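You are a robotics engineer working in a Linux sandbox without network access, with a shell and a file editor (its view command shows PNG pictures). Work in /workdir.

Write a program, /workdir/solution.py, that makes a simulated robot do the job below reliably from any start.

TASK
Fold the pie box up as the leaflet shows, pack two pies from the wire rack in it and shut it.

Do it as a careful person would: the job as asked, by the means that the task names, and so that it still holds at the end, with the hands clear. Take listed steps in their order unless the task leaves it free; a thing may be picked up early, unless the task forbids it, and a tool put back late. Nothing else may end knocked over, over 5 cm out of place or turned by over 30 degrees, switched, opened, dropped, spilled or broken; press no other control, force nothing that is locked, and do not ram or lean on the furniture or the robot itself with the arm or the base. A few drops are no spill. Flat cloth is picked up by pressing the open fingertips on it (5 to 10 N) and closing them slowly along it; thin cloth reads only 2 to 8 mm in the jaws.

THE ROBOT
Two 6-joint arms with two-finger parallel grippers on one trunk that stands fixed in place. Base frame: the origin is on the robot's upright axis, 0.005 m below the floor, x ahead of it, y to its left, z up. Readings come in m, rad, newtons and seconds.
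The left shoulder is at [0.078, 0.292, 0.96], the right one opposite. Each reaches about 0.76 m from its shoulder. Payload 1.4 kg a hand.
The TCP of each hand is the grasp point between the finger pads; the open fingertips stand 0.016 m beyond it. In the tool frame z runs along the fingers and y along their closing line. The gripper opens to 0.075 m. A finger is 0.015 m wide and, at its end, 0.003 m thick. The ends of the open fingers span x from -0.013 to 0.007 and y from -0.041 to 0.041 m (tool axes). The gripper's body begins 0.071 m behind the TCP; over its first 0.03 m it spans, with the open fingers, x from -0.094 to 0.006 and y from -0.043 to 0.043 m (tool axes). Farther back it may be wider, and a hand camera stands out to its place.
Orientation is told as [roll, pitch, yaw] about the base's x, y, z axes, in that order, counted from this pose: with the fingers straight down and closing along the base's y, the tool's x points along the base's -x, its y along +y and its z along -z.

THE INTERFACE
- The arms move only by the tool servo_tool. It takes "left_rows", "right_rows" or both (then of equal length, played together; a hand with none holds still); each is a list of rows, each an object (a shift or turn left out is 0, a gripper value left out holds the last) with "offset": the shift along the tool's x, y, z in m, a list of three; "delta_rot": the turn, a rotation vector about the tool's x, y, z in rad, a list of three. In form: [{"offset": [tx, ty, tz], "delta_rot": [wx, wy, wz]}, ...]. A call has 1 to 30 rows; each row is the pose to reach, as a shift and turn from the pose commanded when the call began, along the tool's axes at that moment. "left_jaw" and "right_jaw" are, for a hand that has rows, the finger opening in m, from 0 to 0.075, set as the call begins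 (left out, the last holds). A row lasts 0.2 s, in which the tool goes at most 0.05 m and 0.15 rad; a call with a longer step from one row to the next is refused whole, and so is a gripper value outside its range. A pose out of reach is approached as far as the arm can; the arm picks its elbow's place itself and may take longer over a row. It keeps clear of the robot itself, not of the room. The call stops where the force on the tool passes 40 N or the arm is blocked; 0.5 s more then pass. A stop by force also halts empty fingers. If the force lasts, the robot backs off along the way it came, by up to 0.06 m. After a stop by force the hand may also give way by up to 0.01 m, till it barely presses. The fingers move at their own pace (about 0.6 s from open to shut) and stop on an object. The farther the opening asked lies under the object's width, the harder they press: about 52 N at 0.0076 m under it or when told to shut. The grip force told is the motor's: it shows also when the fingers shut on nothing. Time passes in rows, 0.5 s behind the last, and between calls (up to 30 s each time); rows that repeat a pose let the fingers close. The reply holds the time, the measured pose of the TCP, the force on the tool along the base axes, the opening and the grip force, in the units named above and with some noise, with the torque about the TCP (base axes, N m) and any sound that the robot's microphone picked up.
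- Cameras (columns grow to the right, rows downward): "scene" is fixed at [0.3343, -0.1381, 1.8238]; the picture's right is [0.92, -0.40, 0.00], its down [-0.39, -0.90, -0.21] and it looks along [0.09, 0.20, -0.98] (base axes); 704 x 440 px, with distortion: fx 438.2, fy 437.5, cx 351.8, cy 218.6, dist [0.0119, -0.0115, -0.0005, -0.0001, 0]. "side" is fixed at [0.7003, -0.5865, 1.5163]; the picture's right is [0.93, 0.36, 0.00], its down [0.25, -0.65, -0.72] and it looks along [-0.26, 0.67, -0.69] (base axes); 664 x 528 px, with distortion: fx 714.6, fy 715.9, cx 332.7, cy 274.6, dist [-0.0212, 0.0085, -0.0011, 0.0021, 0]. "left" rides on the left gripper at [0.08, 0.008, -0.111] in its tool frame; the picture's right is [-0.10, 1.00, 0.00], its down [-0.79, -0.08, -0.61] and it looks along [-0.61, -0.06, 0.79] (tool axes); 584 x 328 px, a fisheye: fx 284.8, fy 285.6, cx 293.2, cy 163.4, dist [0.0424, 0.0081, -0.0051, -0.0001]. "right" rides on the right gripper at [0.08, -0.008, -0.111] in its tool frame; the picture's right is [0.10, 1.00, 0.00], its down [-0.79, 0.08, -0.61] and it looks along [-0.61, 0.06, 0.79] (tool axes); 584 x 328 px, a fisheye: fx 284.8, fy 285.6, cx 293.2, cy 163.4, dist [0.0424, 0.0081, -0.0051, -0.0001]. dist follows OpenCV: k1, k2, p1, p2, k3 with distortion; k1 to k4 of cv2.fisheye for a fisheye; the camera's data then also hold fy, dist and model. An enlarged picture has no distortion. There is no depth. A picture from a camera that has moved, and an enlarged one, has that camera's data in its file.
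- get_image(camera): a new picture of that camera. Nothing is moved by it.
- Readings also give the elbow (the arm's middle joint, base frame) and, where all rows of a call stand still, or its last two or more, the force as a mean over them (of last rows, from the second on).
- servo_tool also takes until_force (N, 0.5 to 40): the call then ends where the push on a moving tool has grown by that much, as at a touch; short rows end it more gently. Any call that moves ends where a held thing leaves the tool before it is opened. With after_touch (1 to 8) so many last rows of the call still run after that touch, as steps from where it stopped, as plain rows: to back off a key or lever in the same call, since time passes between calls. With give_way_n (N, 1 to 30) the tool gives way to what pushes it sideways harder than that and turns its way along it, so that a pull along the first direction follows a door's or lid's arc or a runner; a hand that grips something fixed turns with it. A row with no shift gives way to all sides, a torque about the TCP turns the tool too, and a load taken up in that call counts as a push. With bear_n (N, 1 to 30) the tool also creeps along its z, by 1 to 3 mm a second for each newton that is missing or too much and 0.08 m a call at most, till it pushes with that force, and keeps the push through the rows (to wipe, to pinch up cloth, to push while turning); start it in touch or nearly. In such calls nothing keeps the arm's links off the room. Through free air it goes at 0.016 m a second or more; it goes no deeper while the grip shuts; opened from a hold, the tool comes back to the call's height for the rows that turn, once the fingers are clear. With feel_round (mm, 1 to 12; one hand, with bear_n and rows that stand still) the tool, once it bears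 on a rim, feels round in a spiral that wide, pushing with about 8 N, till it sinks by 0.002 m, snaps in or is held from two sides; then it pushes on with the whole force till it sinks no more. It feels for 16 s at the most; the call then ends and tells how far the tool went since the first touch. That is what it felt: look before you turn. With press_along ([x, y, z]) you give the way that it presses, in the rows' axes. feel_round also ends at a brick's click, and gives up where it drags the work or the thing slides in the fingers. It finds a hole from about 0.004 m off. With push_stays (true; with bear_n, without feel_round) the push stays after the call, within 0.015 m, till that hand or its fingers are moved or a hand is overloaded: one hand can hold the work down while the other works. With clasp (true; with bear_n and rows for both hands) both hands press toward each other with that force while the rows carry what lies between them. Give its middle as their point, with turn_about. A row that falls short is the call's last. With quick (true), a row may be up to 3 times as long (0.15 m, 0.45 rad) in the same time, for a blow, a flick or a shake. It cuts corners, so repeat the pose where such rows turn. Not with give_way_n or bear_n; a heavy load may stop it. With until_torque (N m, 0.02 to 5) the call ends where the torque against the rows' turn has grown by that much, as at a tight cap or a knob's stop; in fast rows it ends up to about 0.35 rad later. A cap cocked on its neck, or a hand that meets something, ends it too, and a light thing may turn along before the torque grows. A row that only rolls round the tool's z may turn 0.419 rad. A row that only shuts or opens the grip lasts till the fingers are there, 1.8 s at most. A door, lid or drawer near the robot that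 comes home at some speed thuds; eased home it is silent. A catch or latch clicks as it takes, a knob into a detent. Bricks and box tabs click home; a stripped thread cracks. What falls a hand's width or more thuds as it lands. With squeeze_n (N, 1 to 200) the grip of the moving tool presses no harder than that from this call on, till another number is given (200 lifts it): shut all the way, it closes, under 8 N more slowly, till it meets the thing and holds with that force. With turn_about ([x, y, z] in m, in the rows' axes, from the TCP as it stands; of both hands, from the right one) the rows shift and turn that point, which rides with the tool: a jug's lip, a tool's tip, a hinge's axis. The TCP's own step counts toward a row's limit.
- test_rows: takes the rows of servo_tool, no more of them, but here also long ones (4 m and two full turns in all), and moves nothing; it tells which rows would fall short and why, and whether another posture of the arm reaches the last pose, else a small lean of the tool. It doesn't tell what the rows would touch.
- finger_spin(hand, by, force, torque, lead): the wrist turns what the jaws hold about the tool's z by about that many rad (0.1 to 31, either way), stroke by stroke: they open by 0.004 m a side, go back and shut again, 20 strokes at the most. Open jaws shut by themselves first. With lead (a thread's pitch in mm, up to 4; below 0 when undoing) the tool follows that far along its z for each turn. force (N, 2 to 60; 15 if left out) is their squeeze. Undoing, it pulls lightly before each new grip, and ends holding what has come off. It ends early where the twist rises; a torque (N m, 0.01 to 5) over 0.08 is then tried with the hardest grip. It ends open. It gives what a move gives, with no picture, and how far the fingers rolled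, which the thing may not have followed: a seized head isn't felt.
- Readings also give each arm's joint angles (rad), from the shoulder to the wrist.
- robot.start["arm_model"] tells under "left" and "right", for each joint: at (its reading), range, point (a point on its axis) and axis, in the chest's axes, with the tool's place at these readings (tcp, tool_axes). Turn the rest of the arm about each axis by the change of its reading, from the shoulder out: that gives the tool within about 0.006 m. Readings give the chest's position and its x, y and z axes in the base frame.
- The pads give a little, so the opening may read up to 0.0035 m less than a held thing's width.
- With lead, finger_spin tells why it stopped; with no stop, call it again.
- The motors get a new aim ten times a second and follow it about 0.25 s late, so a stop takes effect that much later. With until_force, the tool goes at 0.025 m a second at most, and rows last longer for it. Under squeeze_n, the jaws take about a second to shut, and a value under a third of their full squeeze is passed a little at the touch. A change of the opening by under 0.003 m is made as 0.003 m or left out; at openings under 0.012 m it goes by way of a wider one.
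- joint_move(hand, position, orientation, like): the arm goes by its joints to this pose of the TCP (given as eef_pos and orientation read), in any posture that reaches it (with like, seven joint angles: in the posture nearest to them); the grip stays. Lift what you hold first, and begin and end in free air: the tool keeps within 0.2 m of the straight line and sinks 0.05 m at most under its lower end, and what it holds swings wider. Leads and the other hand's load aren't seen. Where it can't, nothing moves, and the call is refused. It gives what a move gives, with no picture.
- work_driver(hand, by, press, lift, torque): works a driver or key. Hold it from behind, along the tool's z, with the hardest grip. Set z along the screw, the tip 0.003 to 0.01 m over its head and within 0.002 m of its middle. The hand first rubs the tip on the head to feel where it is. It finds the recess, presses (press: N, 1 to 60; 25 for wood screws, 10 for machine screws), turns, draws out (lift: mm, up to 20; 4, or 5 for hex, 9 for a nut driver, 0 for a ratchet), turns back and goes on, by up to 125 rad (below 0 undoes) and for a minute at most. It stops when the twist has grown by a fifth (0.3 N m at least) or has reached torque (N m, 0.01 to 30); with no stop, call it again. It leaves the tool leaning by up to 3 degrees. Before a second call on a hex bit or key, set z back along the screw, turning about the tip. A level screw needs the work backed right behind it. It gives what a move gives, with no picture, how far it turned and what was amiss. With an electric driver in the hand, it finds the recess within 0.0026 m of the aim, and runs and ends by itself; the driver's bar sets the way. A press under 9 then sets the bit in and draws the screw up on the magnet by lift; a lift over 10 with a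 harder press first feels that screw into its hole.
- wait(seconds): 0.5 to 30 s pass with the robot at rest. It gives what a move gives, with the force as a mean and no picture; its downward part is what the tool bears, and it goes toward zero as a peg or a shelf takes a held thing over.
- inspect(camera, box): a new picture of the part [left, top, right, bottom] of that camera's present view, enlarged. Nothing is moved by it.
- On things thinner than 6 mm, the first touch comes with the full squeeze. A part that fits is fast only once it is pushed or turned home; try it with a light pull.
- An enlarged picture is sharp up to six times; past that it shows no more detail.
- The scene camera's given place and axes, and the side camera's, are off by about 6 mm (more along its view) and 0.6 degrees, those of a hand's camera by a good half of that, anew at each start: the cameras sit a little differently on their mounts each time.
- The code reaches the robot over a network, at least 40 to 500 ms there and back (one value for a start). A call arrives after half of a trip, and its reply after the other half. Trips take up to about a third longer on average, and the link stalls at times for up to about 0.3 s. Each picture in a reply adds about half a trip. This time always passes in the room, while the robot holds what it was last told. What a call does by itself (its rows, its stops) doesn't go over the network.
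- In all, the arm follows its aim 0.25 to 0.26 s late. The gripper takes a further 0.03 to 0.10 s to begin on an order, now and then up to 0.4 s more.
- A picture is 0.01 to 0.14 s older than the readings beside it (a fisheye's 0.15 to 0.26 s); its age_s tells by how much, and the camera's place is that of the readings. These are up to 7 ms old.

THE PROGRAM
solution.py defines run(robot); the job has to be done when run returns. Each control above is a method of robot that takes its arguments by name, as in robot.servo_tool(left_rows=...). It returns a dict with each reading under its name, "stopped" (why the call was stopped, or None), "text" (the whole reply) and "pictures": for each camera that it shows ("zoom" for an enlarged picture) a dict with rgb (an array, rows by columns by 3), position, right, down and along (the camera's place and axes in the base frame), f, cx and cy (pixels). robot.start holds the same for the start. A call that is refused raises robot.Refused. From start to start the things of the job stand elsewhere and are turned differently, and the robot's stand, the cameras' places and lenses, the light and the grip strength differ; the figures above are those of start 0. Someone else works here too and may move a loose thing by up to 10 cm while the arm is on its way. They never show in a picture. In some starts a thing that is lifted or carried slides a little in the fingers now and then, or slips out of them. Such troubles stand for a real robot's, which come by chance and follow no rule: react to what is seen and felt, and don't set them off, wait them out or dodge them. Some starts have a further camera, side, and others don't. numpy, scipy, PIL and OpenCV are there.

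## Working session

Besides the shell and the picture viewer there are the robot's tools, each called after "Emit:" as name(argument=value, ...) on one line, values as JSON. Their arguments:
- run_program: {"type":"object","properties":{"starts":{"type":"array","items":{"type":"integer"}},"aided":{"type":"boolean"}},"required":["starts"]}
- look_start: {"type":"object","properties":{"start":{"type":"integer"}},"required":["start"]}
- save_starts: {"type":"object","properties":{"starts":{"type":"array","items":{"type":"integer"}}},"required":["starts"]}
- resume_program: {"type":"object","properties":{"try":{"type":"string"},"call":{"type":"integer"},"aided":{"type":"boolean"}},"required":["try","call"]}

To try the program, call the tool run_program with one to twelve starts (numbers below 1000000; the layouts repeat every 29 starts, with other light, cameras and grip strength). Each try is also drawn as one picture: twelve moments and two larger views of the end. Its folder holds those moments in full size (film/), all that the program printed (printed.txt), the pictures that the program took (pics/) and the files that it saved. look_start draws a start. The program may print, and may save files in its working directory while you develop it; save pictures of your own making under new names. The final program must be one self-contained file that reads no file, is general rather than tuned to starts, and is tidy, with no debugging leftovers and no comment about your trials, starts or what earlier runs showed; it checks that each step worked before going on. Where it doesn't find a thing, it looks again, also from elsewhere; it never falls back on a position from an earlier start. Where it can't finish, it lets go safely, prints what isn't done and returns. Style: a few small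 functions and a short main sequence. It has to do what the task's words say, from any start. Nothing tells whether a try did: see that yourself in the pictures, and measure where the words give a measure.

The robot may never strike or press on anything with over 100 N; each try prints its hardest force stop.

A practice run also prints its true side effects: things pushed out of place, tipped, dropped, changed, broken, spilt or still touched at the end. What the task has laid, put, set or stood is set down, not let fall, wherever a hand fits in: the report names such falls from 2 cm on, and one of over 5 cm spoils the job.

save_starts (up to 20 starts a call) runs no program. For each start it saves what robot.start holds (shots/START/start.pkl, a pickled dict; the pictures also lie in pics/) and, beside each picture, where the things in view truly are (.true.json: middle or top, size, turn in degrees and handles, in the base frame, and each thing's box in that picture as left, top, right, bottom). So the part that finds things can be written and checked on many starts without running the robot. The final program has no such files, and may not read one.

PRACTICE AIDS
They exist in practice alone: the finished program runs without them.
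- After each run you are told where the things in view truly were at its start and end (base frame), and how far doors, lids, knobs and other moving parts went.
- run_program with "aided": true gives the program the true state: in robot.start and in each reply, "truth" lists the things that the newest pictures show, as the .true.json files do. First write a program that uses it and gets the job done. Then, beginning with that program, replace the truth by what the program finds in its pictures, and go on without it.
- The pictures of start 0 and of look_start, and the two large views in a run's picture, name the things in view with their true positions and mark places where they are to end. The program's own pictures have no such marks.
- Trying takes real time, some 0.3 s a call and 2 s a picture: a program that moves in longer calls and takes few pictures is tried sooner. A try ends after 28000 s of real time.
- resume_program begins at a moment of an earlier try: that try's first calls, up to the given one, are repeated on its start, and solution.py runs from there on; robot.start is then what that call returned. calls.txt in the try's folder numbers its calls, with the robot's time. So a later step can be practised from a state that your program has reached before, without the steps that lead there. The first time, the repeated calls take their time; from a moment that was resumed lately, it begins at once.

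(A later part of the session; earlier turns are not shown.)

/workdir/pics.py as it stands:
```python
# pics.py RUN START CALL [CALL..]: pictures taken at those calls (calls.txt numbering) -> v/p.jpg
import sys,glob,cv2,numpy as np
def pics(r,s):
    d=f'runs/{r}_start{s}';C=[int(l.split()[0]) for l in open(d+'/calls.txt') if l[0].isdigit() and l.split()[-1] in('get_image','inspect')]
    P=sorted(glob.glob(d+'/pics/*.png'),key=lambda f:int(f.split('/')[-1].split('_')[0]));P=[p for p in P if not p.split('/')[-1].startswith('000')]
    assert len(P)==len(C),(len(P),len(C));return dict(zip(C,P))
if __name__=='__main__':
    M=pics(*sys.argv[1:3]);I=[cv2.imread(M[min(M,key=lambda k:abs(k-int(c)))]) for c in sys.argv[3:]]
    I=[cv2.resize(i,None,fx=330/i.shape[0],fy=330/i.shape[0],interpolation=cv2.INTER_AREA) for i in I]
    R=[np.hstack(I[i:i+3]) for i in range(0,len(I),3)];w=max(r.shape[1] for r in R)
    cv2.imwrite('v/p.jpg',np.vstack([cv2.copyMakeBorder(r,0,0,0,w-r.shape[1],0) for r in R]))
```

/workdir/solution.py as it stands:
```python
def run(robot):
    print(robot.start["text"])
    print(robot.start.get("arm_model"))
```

View /workdir/v/ends.jpg

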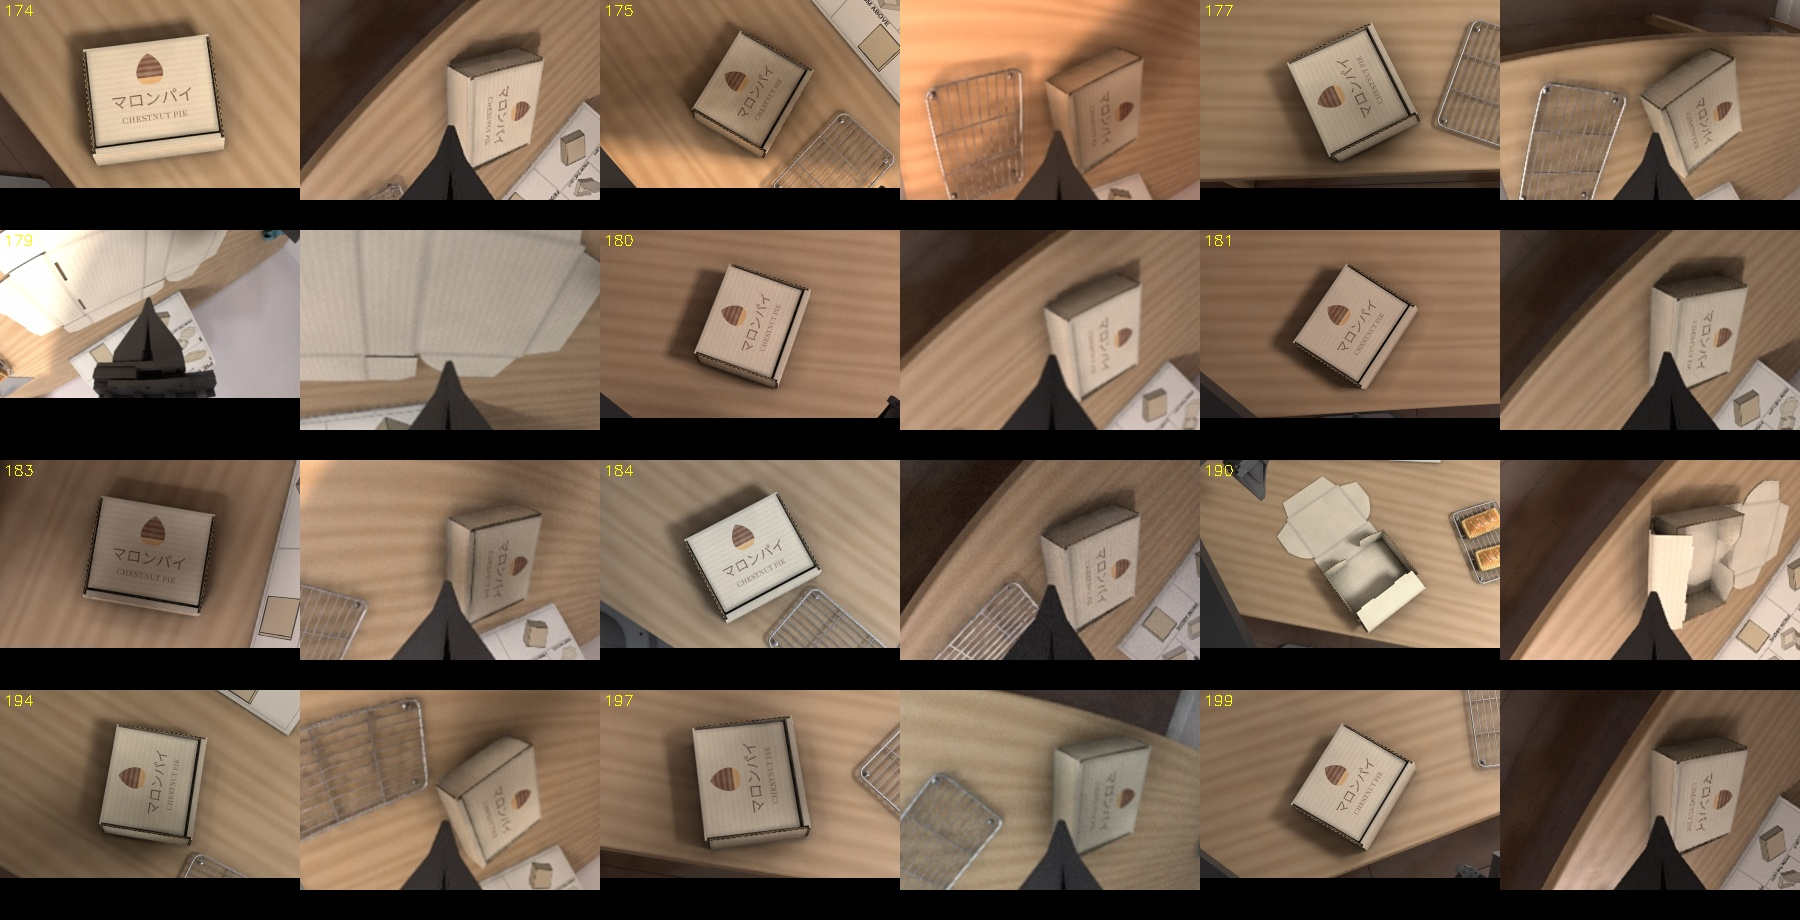

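```bash
cd /workdir && cp old/solution_090.py solution.py && head -12 runs/091_start179/printed.txt; python3 pics.py 090 190 624 625 626 696 697 698 747 748 749 815 816 817; sed -n '629,697p' runs/090_start190/calls.txt | awk '{printf "%s %s; ", $1,$2}'
```

```text
time: 114.0
left_eef_pos: [0.2609, 0.3263, 0.8838]
left_orientation: [-0.602, -0.089, 0.712]
left_contact_force: [2.7, 0.7, 0.9]
left_torque: [-0.01, 0.15, 0.04]
left_grip_width: 0.0
left_grasp_force: 40.6
left_joint angles: [-0.628, -0.192, 0.0, 2.506, 0.679, 0.977, 0.101]
left_elbow: [0.0359, 0.282, 1.2189]
left hand out of reach, approached as far as the arm can: row 23 (row 23: the arm would meet the robot's body; short by 0.004 m and 0.017 rad)
right_eef_pos: [0.2593, -0.4678, 0.9681]
right_orientation: [0.004, 0.005, -0.696]
629 1280.9; 630 1281.1; 631 1284.8; 632 1286.2; 633 1287.4; 634 1288.8; 635 1290.3; 636 1291.7; 637 1292.8; 638 1294.0; 639 1295.2; 640 1296.4; 641 1297.4; 642 1298.2; 643 1299.2; 644 1299.9; 645 1301.0; 646 1301.8; 647 1302.6; 648 1303.9; 649 1304.7; 650 1305.5; 651 1306.3; 652 1307.1; 653 1307.8; 654 1308.6; 655 1309.9; 656 1310.7; 657 1311.5; 658 1312.3; 659 1313.3; 660 1314.3; 661 1315.3; 662 1316.0; 663 1316.8; 664 1317.8; 665 1318.6; 666 1319.4; 667 1320.7; 668 1322.0; 669 1322.8; 670 1323.6; 671 1324.9; 672 1326.7; 673 1327.5; 674 1329.2; 675 1330.5; 676 1332.3; 677 1333.1; 678 1334.9; 679 1335.7; 680 1337.4; 681 1338.2; 682 1340.0; 683 1340.8; 684 1342.6; 685 1343.4; 686 1345.2; 687 1346.0; 688 1347.8; 689 1348.5; 690 1350.3; 691 1352.3; 692 1354.1; 693 1356.3; 694 1361.2; 695 1362.2; 696 1362.3; 697 1362.5; # Notes (dev only)
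```

View /workdir/v/p.jpg

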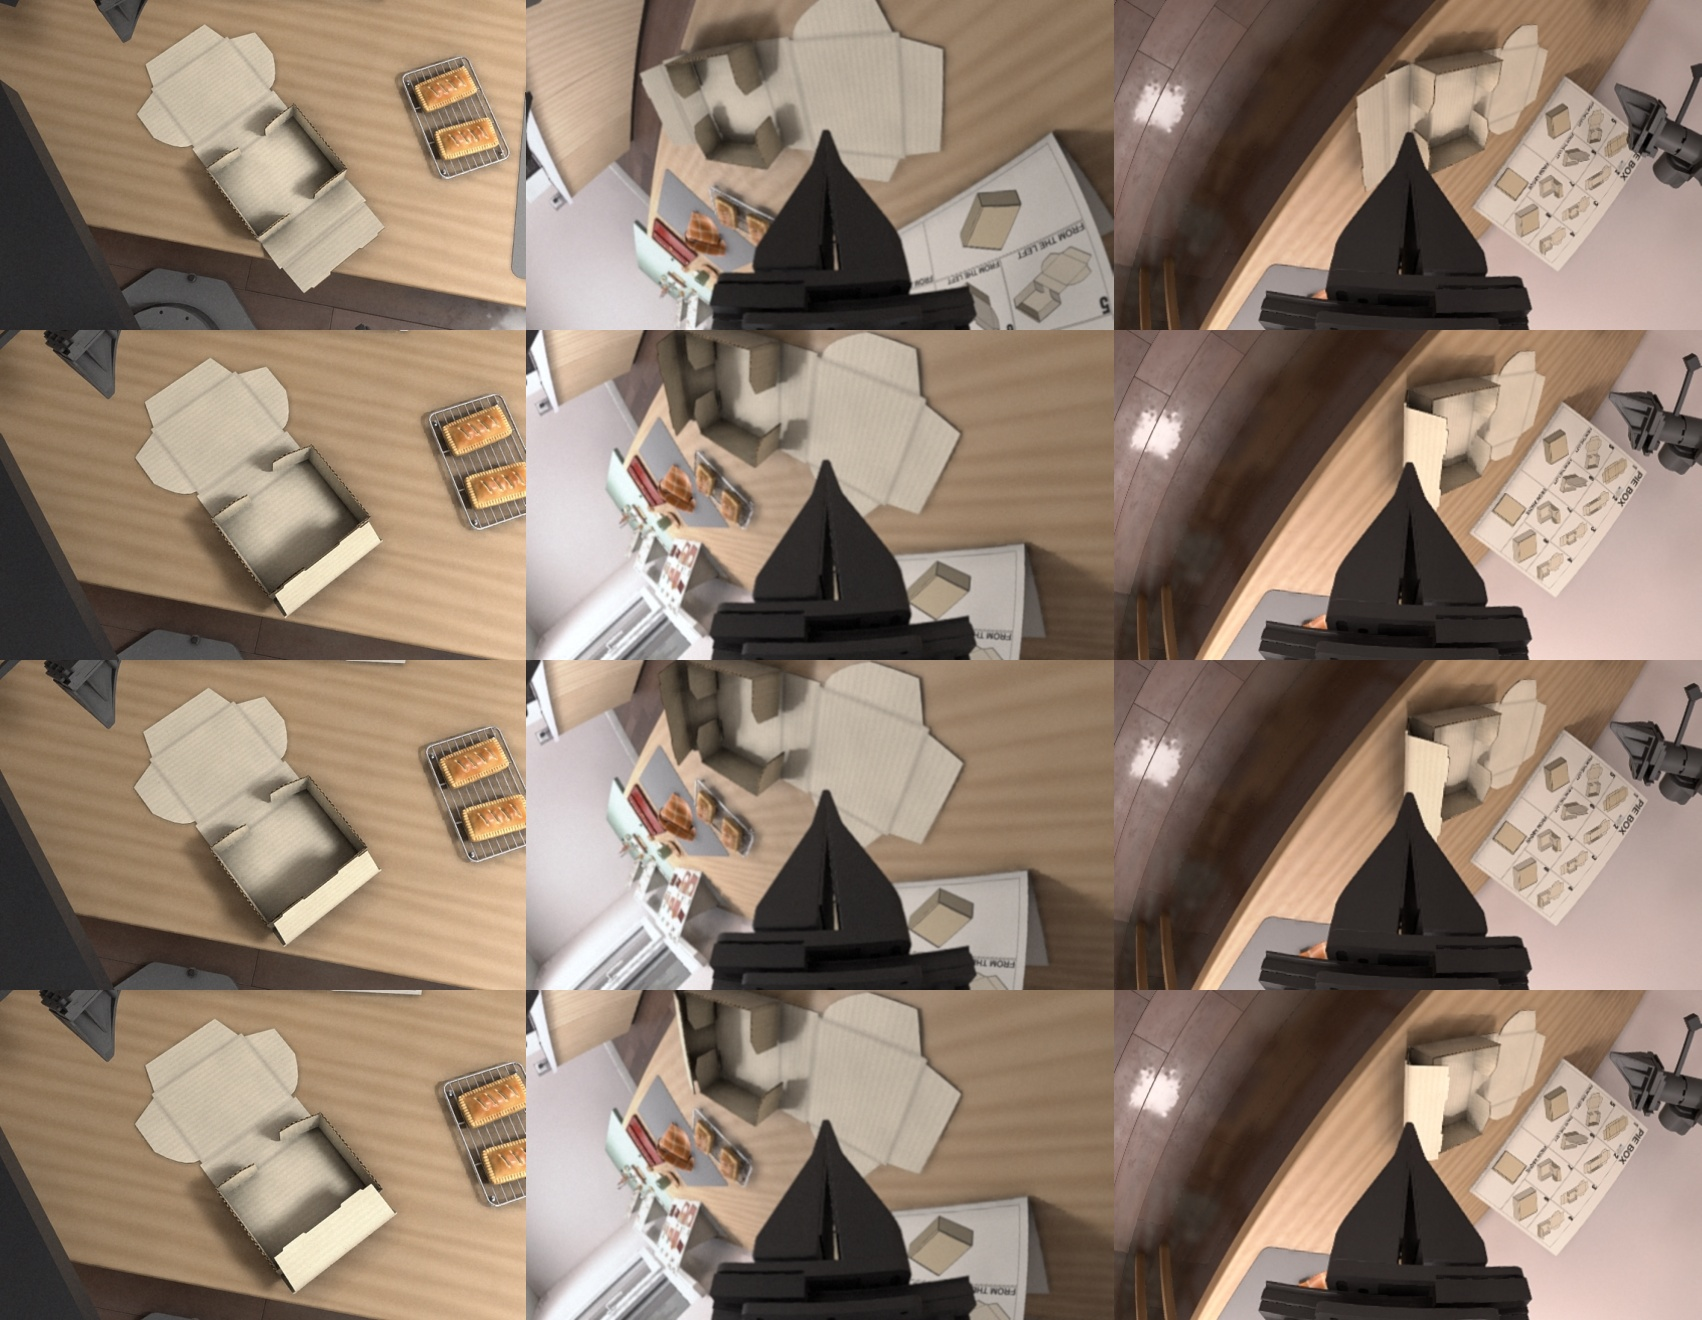

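```bash
cd /workdir && cat dev.py build.py t_job.py lg.sh; cat s/d_box.py; ls runs/090_start190/pics | head -12; cat runs/090_start190/pics/$(ls runs/090_start190/pics | grep left.json | sed -n 3p)
```

```text
import pickle,time,re,traceback,base64,zlib
np.set_printoptions(precision=1,suppress=True,linewidth=200)
_LOG=[];_print=print
def print(*a):
    _LOG.append(' '.join(map(str,a)));open('log.txt','w').write('\n'.join(_LOG)+'\n')
SH={'left side':'LS','right side':'RS','left front ear':'LF','right front ear':'RF','left back ear':'LB','right back ear':'RB','front wall':'FW','wall top':'WT','inner wall':'IW','back wall':'BW','lid':'LID','flap':'FL','left wing':'LW','right wing':'RW'}
TN={'flap':' lid flap','left wing':' left lid wing','right wing':' right lid wing','base':''}
CEN={'base':(0,0),'back wall':(-94.7,0),'front wall':(94.8,0),'lid':(-184.2,0),'left side':(0,-107.2),'right side':(0,107.2)}
class D: ang={};told={};B=None;G=None;ims=[];rig=None;pies=[];tilt=0;calls=0;shots=[];ck={};plan='';T={};troubles=0;rack=None;snaps=[]
def upd(r):
    T={t['name']:t for t in r.get('truth',[])};nm=lambda k:'pie box'+TN.get(k,' '+k)
    D.pies=[t for t in r.get('truth',[]) if t['name']=='pie'] or D.pies;D.rack=T.get('wire rack',D.rack)
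    D.ang.update({k:T[nm(k)]['now'] for k in SH if nm(k) in T})
    D.T={**D.T,**T} if 'time' not in r else T;T=D.T
    if 'pie box' in T:
        b=T['pie box'];D.tilt=b['tilt'];m=Box(pose(),D.ang);n=[k for k in CEN if nm(k) in T]
        a=np.array([complex(*place(m.panel(k),[*CEN[k],0])[:2]) for k in n]);c=np.array([complex(*T[nm(k)]['centre'][:2]) for k in n])*1000
        y0=heading(D.B[:3,0]) if D.B is not None else 0;q=np.exp(1j*np.radians((b['yaw']-y0)%180-90+y0))
        q=np.sum((c-c.mean())*np.conj(a-a.mean()))+q*2000*(D.B is not None);q/=abs(q)+1e-9;o=c.mean()-q*a.mean()
        D.B=pose(rz(np.degrees(np.angle(q))),[o.real,o.imag,(b['centre'][2]+sum(b['foot_top_z']))/3*1000])
class Proxy:
    def __init__(s,robot,start): s.r=robot;s.start=start;s.Refused=robot.Refused
    def __getattr__(s,n):
        def f(**k):
            r=getattr(s.r,n)(**k);D.calls+=1;upd(r)
            ex=[l for l in r['text'].split('\n') if re.search('click|sound|heard|thud|stopped|reach',l)]
            if ex: print('NOTE c%d'%D.calls,[e[:170] for e in ex])
            return r
        return f
def note(*a): pass
SNAP=[0,0,{}];f0=lambda v:' '.join('%d'%round(x) for x in v)
def rep(label='',*hs,plain=False,**k):
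    o=label;rig=D.rig
    if o.startswith('plan'): D.plan=re.sub(r'np\.\w+|[\'()]','',o);return
    if o.startswith('=='): rig.wait(.5);o+=' ck%d'%D.calls;checkpoint(rig)
    if o=='look':
        b=k['box'];o+=' %.2f'%k['seen']
        if D.G is not None:
            d=inv(D.G@D.B)@b.frame;o+=' err(%s)'%' '.join([f0([*d[:2,3],heading(d[:3,0])])]+['%s%.0f>%.0f'%(SH[n],v,b.angles[n]) for n,v in D.ang.items() if abs(v-b.angles[n])>4])
        else: o+=' '+' '.join('%s%.0f'%(SH[n],b.angles[n]) for n in SH if abs(b.angles[n]-rig.seen.angles[n])>3)
    if o.startswith('check'):
        a,b,c=map(float,o.split()[1:]);o=D.plan+(' '+o)*(b-a>.04 or a<.35);D.plan=''
    if not plain:
        o+=' c%d'%D.calls
        if D.G is not None:
            d=inv(rig.box.frame)@D.G@D.B;ch={k:v for k,v in D.ang.items() if abs(v-D.told.get(k,0))>1.9};D.told.update(ch)
            o+=' [%s] %.0f/%.0f |'%(f0(d[:3,3]),heading(d[:3,0]),D.tilt)+' '.join('%s%.0f'%(SH[k],v) for k,v in ch.items())
        for h in hs: a=rig.arms[h];R=rig.box.frame[:3,:3].T;o+=' |e[%s] w%.0f P[%s]'%(f0(R@(place(a.now(),[0,0,16])-place(a.true(a.goal),[0,0,16]))),a.jaw,f0(R@np.linalg.lstsq(a.strain(a.joints,np.eye(3)[:,None],np.array([0,0,14.])).T,a.load+a.goal-a.joints,rcond=None)[0]))
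    print(o)
    if k.get('trouble'):
        snap(label[:30]);D.troubles+=1
        if D.troubles>5: raise RuntimeError('enough')
    if k.get('snap') and SNAP[0]:
        SNAP[1]+=1
        if SNAP[1]%SNAP[0]==0: snap(label,**SNAP[2])
def snap(label='',cam='side',p=(-20,0,40),half=150):
    rig=copy(D.rig);rig.mounts={**rig.mounts,'side':pose()};cam=cam if cam in rig.robot.start['pictures'] else 'scene';im=rig.view(cam,None if cam in HANDS else place(rig.box.frame,p)+grid([-half,half],[0],[0]).tolist()+0 if 0 else place(rig.box.frame,p)+half*np.r_[np.eye(3),-np.eye(3)]).picture['rgb']
    im=cv2.resize(im[...,::-1],None,fx=400/im.shape[1],fy=400/im.shape[1],interpolation=cv2.INTER_AREA);im=cv2.copyMakeBorder(im,0,400,0,0,0)[:316].copy()
    cv2.putText(im,label+' c%d'%D.calls,(3,13),0,0.4,(0,255,255),1);D.ims.append(im)
    L=D.ims+[0*im]*(-len(D.ims)%4 if len(D.ims)>4 else 0);cv2.imwrite('snaps.jpg',np.vstack([np.hstack(L[i:i+4]) for i in range(0,len(L),4)]))
def pack(v): return {**v.picture,'rgb':cv2.imencode('.jpg',v.picture['rgb'],[1,97,7,0x111111])[1]},v.camera
def checkpoint(rig):
    st={k:v for k,v in rig.robot.start.items() if k not in('pictures','truth')}
    st['pictures']={c:{**p,'rgb':p['rgb'].shape} for c,p in rig.robot.start['pictures'].items()}
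    D.ck[round(rig.reply['time'],1)]=pickle.dumps(dict(start=st,arms={h:vars(a) for h,a in rig.arms.items()},box=vars(rig.box),seen=vars(rig.seen),D={k:getattr(D,k) for k in('ang','B','G','calls')},
        rig={k:v for k,v in vars(rig).items() if k not in('robot','arms','box','reply','seen')}))
_views,_look=box_views,look_at_box
def box_views(rig):
    V=_views(rig)
    if D.G is not None:
        T=D.G@D.B;T[2,3]=rig.box.frame[2,3]
        D.shots.append(dict(views=[pack(v) for v in V],balls=[a.balls(a.joints,a.jaw) for a in rig.arms.values()],guess=vars(rig.box).copy(),true=(T,dict(D.ang)),tilt=D.tilt,call=D.calls))
    return V
def setup(robot):
    t=robot.start.get('time',0)
    if t==0:
        upd(robot.start);rig=D.rig=Rig(Proxy(robot,robot.start))
        if int(robot.start['left_eef_pos'][1]*1e4)%2: rig.mounts.pop('side',None);print('no side')
        survey(rig)
        if D.B is not None: D.G=rig.box.frame@inv(D.B)
        return rig
    CK=pickle.loads(zlib.decompress(base64.b64decode(STATES)));q=np.array(robot.start['left_joint angles'])[JOINTS]
    c=min((pickle.loads(c) for tt,c in CK if abs(tt-t)<3 or len(CK)==1),key=lambda c:norm(c['arms']['left']['joints']-q))
    for p in c['start']['pictures'].values(): p['rgb']=np.zeros(p['rgb'],np.uint8)
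    rig=D.rig=Rig(Proxy(robot,c['start']));vars(rig).update({k:v for k,v in c['rig'].items() if k in vars(rig)});vars(rig.box).update(c['box']);rig.seen=Box(c['seen']['frame'],c['seen']['angles'])
    for h,a in rig.arms.items(): vars(a).update(c['arms'][h])
    for k,v in c['D'].items(): setattr(D,k,v)
    rig.read(robot.start);rep('resume');return rig
def run(robot):
    try: main(robot)
    except Exception as e: print('EXC',repr(e),[(f.name,f.lineno) for f in traceback.extract_tb(e.__traceback__)])
    pickle.dump(D.ck,open('ck.pkl','wb'));pickle.dump(D.shots,open('shots.pkl','wb'))
    with suppress(Exception): print('END',[(f0(place(inv(D.B),np.array(p['centre'])*1000)),p['tilt']) for p in D.pies],' '.join('%s%.0f'%(SH[k],v) for k,v in D.ang.items()));D.rig.approach();snap('end',half=130)
# usage: build.py [run_startN:call ...]  -> embeds those checkpoints
import sys,glob,pickle,zlib,base64
src=''.join(open(f).read() for f in sorted(glob.glob('s/[a-y]_*.py'))+['dev.py','t.py'])
CK=[]
for a in sys.argv[1:]:
    r,s,c=a.split(':');K=pickle.load(open(f'runs/{r}_start{s}/ck.pkl','rb'));m=[(t,k) for t,k in K.items() if pickle.loads(k)['D']['calls']==int(c)];assert m,a;CK+=m
    print(a,m[0][0],[l[:60] for l in open(f'runs/{r}_start{s}/calls.txt') if l.split()[0].strip(':.')==c])
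src+=f"\nSTATES={base64.b64encode(zlib.compress(pickle.dumps(CK)))!r}\n"
open('solution.py','w').write(src);compile(src,'s','exec')
import symtable,builtins
def undefined(t,G):
    return [(t.get_name(),s.get_name()) for s in t.get_symbols() if s.is_global() and s.is_referenced() and s.get_name() not in G]+[u for c in t.get_children() for u in undefined(c,G)]
T=symtable.symtable(src,'s','exec');u=undefined(T,{s.get_name() for s in T.get_symbols() if s.is_assigned() or s.is_imported()}|set(dir(builtins)));assert not u,u
def main(robot):
    rig=setup(robot)
    for stage in list(STAGES)[1:]: stage(rig)
# usage: lg.sh RUN START [from-regex]
f=runs/$1_start$2/log.txt
awk -v p="${3:-.}" '$0~p{f=1} f' $f | grep -v '^force\|^over\|^way.*None' | sed 's/ \[0 0 0\] -\?0\/0 |/ |/; s/-0\//0\//; s/| |/|/; s/the commanded pose is now the measured.*//; s/\.0,/,/g' | cut -c1-${W:-150} | awk '/^==/{printf "\n%s ",$0;next}{printf "%s; ",$0}'; echo
# ---------------------------------------------------------------- the box

# The blank in its own frame: x toward the front wall, z up from the middle of the card's thickness.
Panel = namedtuple("Panel", "parent hinge outward outline")
CARD = 1.6      # half of the card's thickness
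SIDES = ("left side", "right side")
EARS = ("left front ear", "right front ear", "left back ear", "right back ear")
FRONT = ("front wall", "wall top", "inner wall")
LID = ("back wall", "lid", "flap", "left wing", "right wing")
WINGS = LID[3:]
SLOTS = grid([59.5, 63.5], np.r_[-62:-26:5, 27:63:5], [CARD])       # points on the rims of the slots for the tabs


def blank():
    def band(start, end, width, end_width=None):
        return [(start, -width), (end, -(end_width or width)), (end, end_width or width), (start, width)]
    side = [(-66, 81.5), (66, 81.5), (66, 132.3), (-66, 132.3)]
    ear = [(65.7, 84.5), (124.5, 84.5), (124.5, 120.5), (104.7, 130.3), (65.7, 130.3)]
    wing = [(-240.8, 77), (-225.3, 119.8), (-173.8, 119.8), (-145, 102), (-135.9, 94.5), (-129, 85), (-127.2, 77)]
    panels = {"base": Panel(None, (0, 0), 0, band(-69, 69, 81.5)),
              "front wall": Panel("base", (69, 0), 0, band(69, 120, 82.7)),
              "wall top": Panel("front wall", (120, 0), 0, band(120, 126.5, 79)),
              "inner wall": Panel("wall top", (126.5, 0), 0, band(126.5, 173.8, 79, 76)),
              "back wall": Panel("base", (-69, 0), 180, band(-69, -120.2, 81.5)),
              "lid": Panel("back wall", (-120.2, 0), 180, band(-120.2, -248, 77)),
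              "flap": Panel("lid", (-248, 0), 180, band(-248, -291, 72.3, 60.4))}
    for name, y in (("left", -1), ("right", 1)):
        panels[name + " side"] = Panel("base", (0, 81.5 * y), 90 * y, np.multiply(side, [1, y]))
        panels[name + " wing"] = Panel("lid", (-199, 77 * y), 90 * y, np.multiply(wing, [1, y]))
        for end, x in (("front", 1), ("back", -1)):
            panels[f"{name} {end} ear"] = Panel(name + " side", (65.7 * x, 107 * y), 90 - 90 * x, np.multiply(ear, [x, y]))
    return panels


def rim(outline, spacing=7):
    """Points along an outline, and its direction at each, counterclockwise."""
    corners = np.c_[outline, np.zeros(len(outline))][::int(np.sign(cv2.contourArea(np.float32(outline), True)))]
    return np.array([(a + (b - a) * part, unit(b - a)) for a, b in zip(corners, np.roll(corners, -1, 0))
                     for part in np.linspace(0, 1, 2 * round(norm(b - a) / spacing) + 1)[1::2]])


def panel_edges(name):
    """Points on the rim of a panel's faces, each with the crease that has to be folded to make it an edge, if any."""
    for point, along in rim(PANELS[name].outline):
        out = np.cross(along, [0, 0, 1])
        joined = [one for one, panel in PANELS.items()
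                  if cv2.pointPolygonTest(np.float32(panel.outline), (point + 1.5 * out)[:2], False) >= 0]
        if not joined:
            yield from (((point + [0, 0, face * CARD], along * face, [0, 0, face]), None) for face in (1, -1))
        else:
            yield (point + out - [0, 0, CARD], -along, [0, 0, -1]), name if joined[0] == PANELS[name].parent else joined[0]


PANELS = blank()
EDGES = {name: np.array([edge for edge, _ in panel_edges(name)]) for name in PANELS}
CREASES = np.array([crease for name in PANELS for _, crease in panel_edges(name)])


def solid(frame, corners):
    """The upright block round points of a frame: the way into its own frame, and its half sizes."""
    low, high = np.min(corners, 0), np.max(corners, 0)
    return inv(frame @ pose(at=(low + high) / 2)), (high - low) / 2


def clearance(centres, radii, solids):
    """Least gap between a set of balls and the blocks."""
    gaps = []
    for inward, half in solids:
        beyond = np.abs(place(inward, centres)) - half
        gaps.append((norm(np.maximum(beyond, 0), axis=-1) + np.minimum(beyond.max(-1), 0) - radii).min(-1))
    return np.min(gaps, 0)


class Box:
    """Where the box lies and how far each of its creases is folded."""

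    def __init__(self, frame, angles={}):
        self.frame = frame
        self.angles = {**dict.fromkeys(PANELS, 0.0), **angles}

    def folded(self, angles, part=1):
        """The same box with some creases taken that part of the way to new angles."""
        return Box(self.frame, {name: now + part * (angles.get(name, now) - now) for name, now in self.angles.items()})

    def hinge(self, name):
        """A frame on the panel's crease: x along the unfolded panel, z toward the side it folds to."""
        panel = PANELS[name]
        return self.panel(panel.parent) @ pose(rz(panel.outward), [*panel.hinge, 0])

    def panel(self, name):
        """Takes the panel's points from the flat blank to where they are."""
        if name == "base":
            return self.frame
        panel = PANELS[name]
        return self.hinge(name) @ pose(ry(-self.angles[name])) @ inv(pose(rz(panel.outward), [*panel.hinge, 0]))

    @staticmethod
    def length(name):
        panel = PANELS[name]
        return (np.subtract(panel.outline, panel.hinge) @ [cos(panel.outward), sin(panel.outward)]).max()

    def bears(self, pie):
        """Whether a pie lies in or on the box in any way."""
        return (np.abs(inv(self.frame) @ pie)[:2, 3] < (72, 85)).all()

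    def holds(self, pie):
        """Whether a pie lies flat inside, along one of the sides."""
        (_, along, _, x), (*_, y), (*_, z) = (inv(self.frame) @ pie)[:3]
        return abs(along) > 0.95 and abs(x + 5) < 14 and abs(abs(y) - 35) < 14 and z < 20

    def corners(self, name, z=CARD):
        return place(self.panel(name), [(x, y, z) for x, y in PANELS[name].outline])

    def solids(self, but=()):
        return [solid(self.panel(name), [(x, y, z) for x, y in panel.outline for z in (-CARD, CARD)])
                for name, panel in PANELS.items() if name not in but]

    def edges(self):
        """Points on the edges, each with the edge's direction and the normal of its face."""
        parts = [moved(self.panel(name), edge) for name, edge in EDGES.items()]
        batch = np.broadcast_shapes(*(part.shape[:-3] for part in parts))
        return np.concatenate([np.broadcast_to(part, batch + part.shape[-3:]) for part in parts], -3)

    def shown(self, eye, among=slice(None)):
        """Which edge points face an eye, with their face or their cut, and are hidden by no panel."""
        points, along, normals = np.moveaxis(self.edges()[..., among, :, :], -2, 0)
        sight, cut = unit(eye - points), np.equal(CREASES[among], None)
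        sharp = np.isin(CREASES[among], [name for name, angle in self.angles.items() if np.max(angle) > 45])
        shown = (cut | sharp) & ((sight * normals).sum(-1) > 0) | cut & ((sight * np.cross(along, normals)).sum(-1) > 0.6)
        for inward, half in self.solids():
            near, far = place(inward, points), place(inward, eye[None])
            part = near[..., 2:] / (near[..., 2:] - far[..., 2:] + 1e-9)
            shown = shown & ((part[..., 0] < 0) | (np.abs(near + part * (far - near)) > half).any(-1))
        return shown

    def outline(self, eye=(0, 0, 2000)):
        """The edge points that show from there, in the box's own frame."""
        return moved(inv(self.frame), self.edges()[self.shown(np.array(eye))])


000_left.json
000_left.png
000_right.json
000_right.png
000_scene.json
000_scene.png
000_side.json
000_side.png
004_scene.json
004_scene.png
005_side.json
005_side.png
{"position": [0.5194, 0.2302, 0.9752], "right": [0.9863, -0.1643, 0.014], "down": [-0.1385, -0.7795, 0.6108], "along": [-0.0894, -0.6044, -0.7916], "f": 284.8, "cx": 293.2, "cy": 163.4, "fy": 285.6, "dist": [0.0424, 0.0081, -0.0051, -0.0001], "model": "fisheye", "age_s": 0.211}
```

Emit:
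save_starts(starts=[190])

```text
shots/190: start.pkl, pics/000_scene.true.json, pics/000_right.true.json, pics/000_left.true.json, pics/000_side.true.json
```

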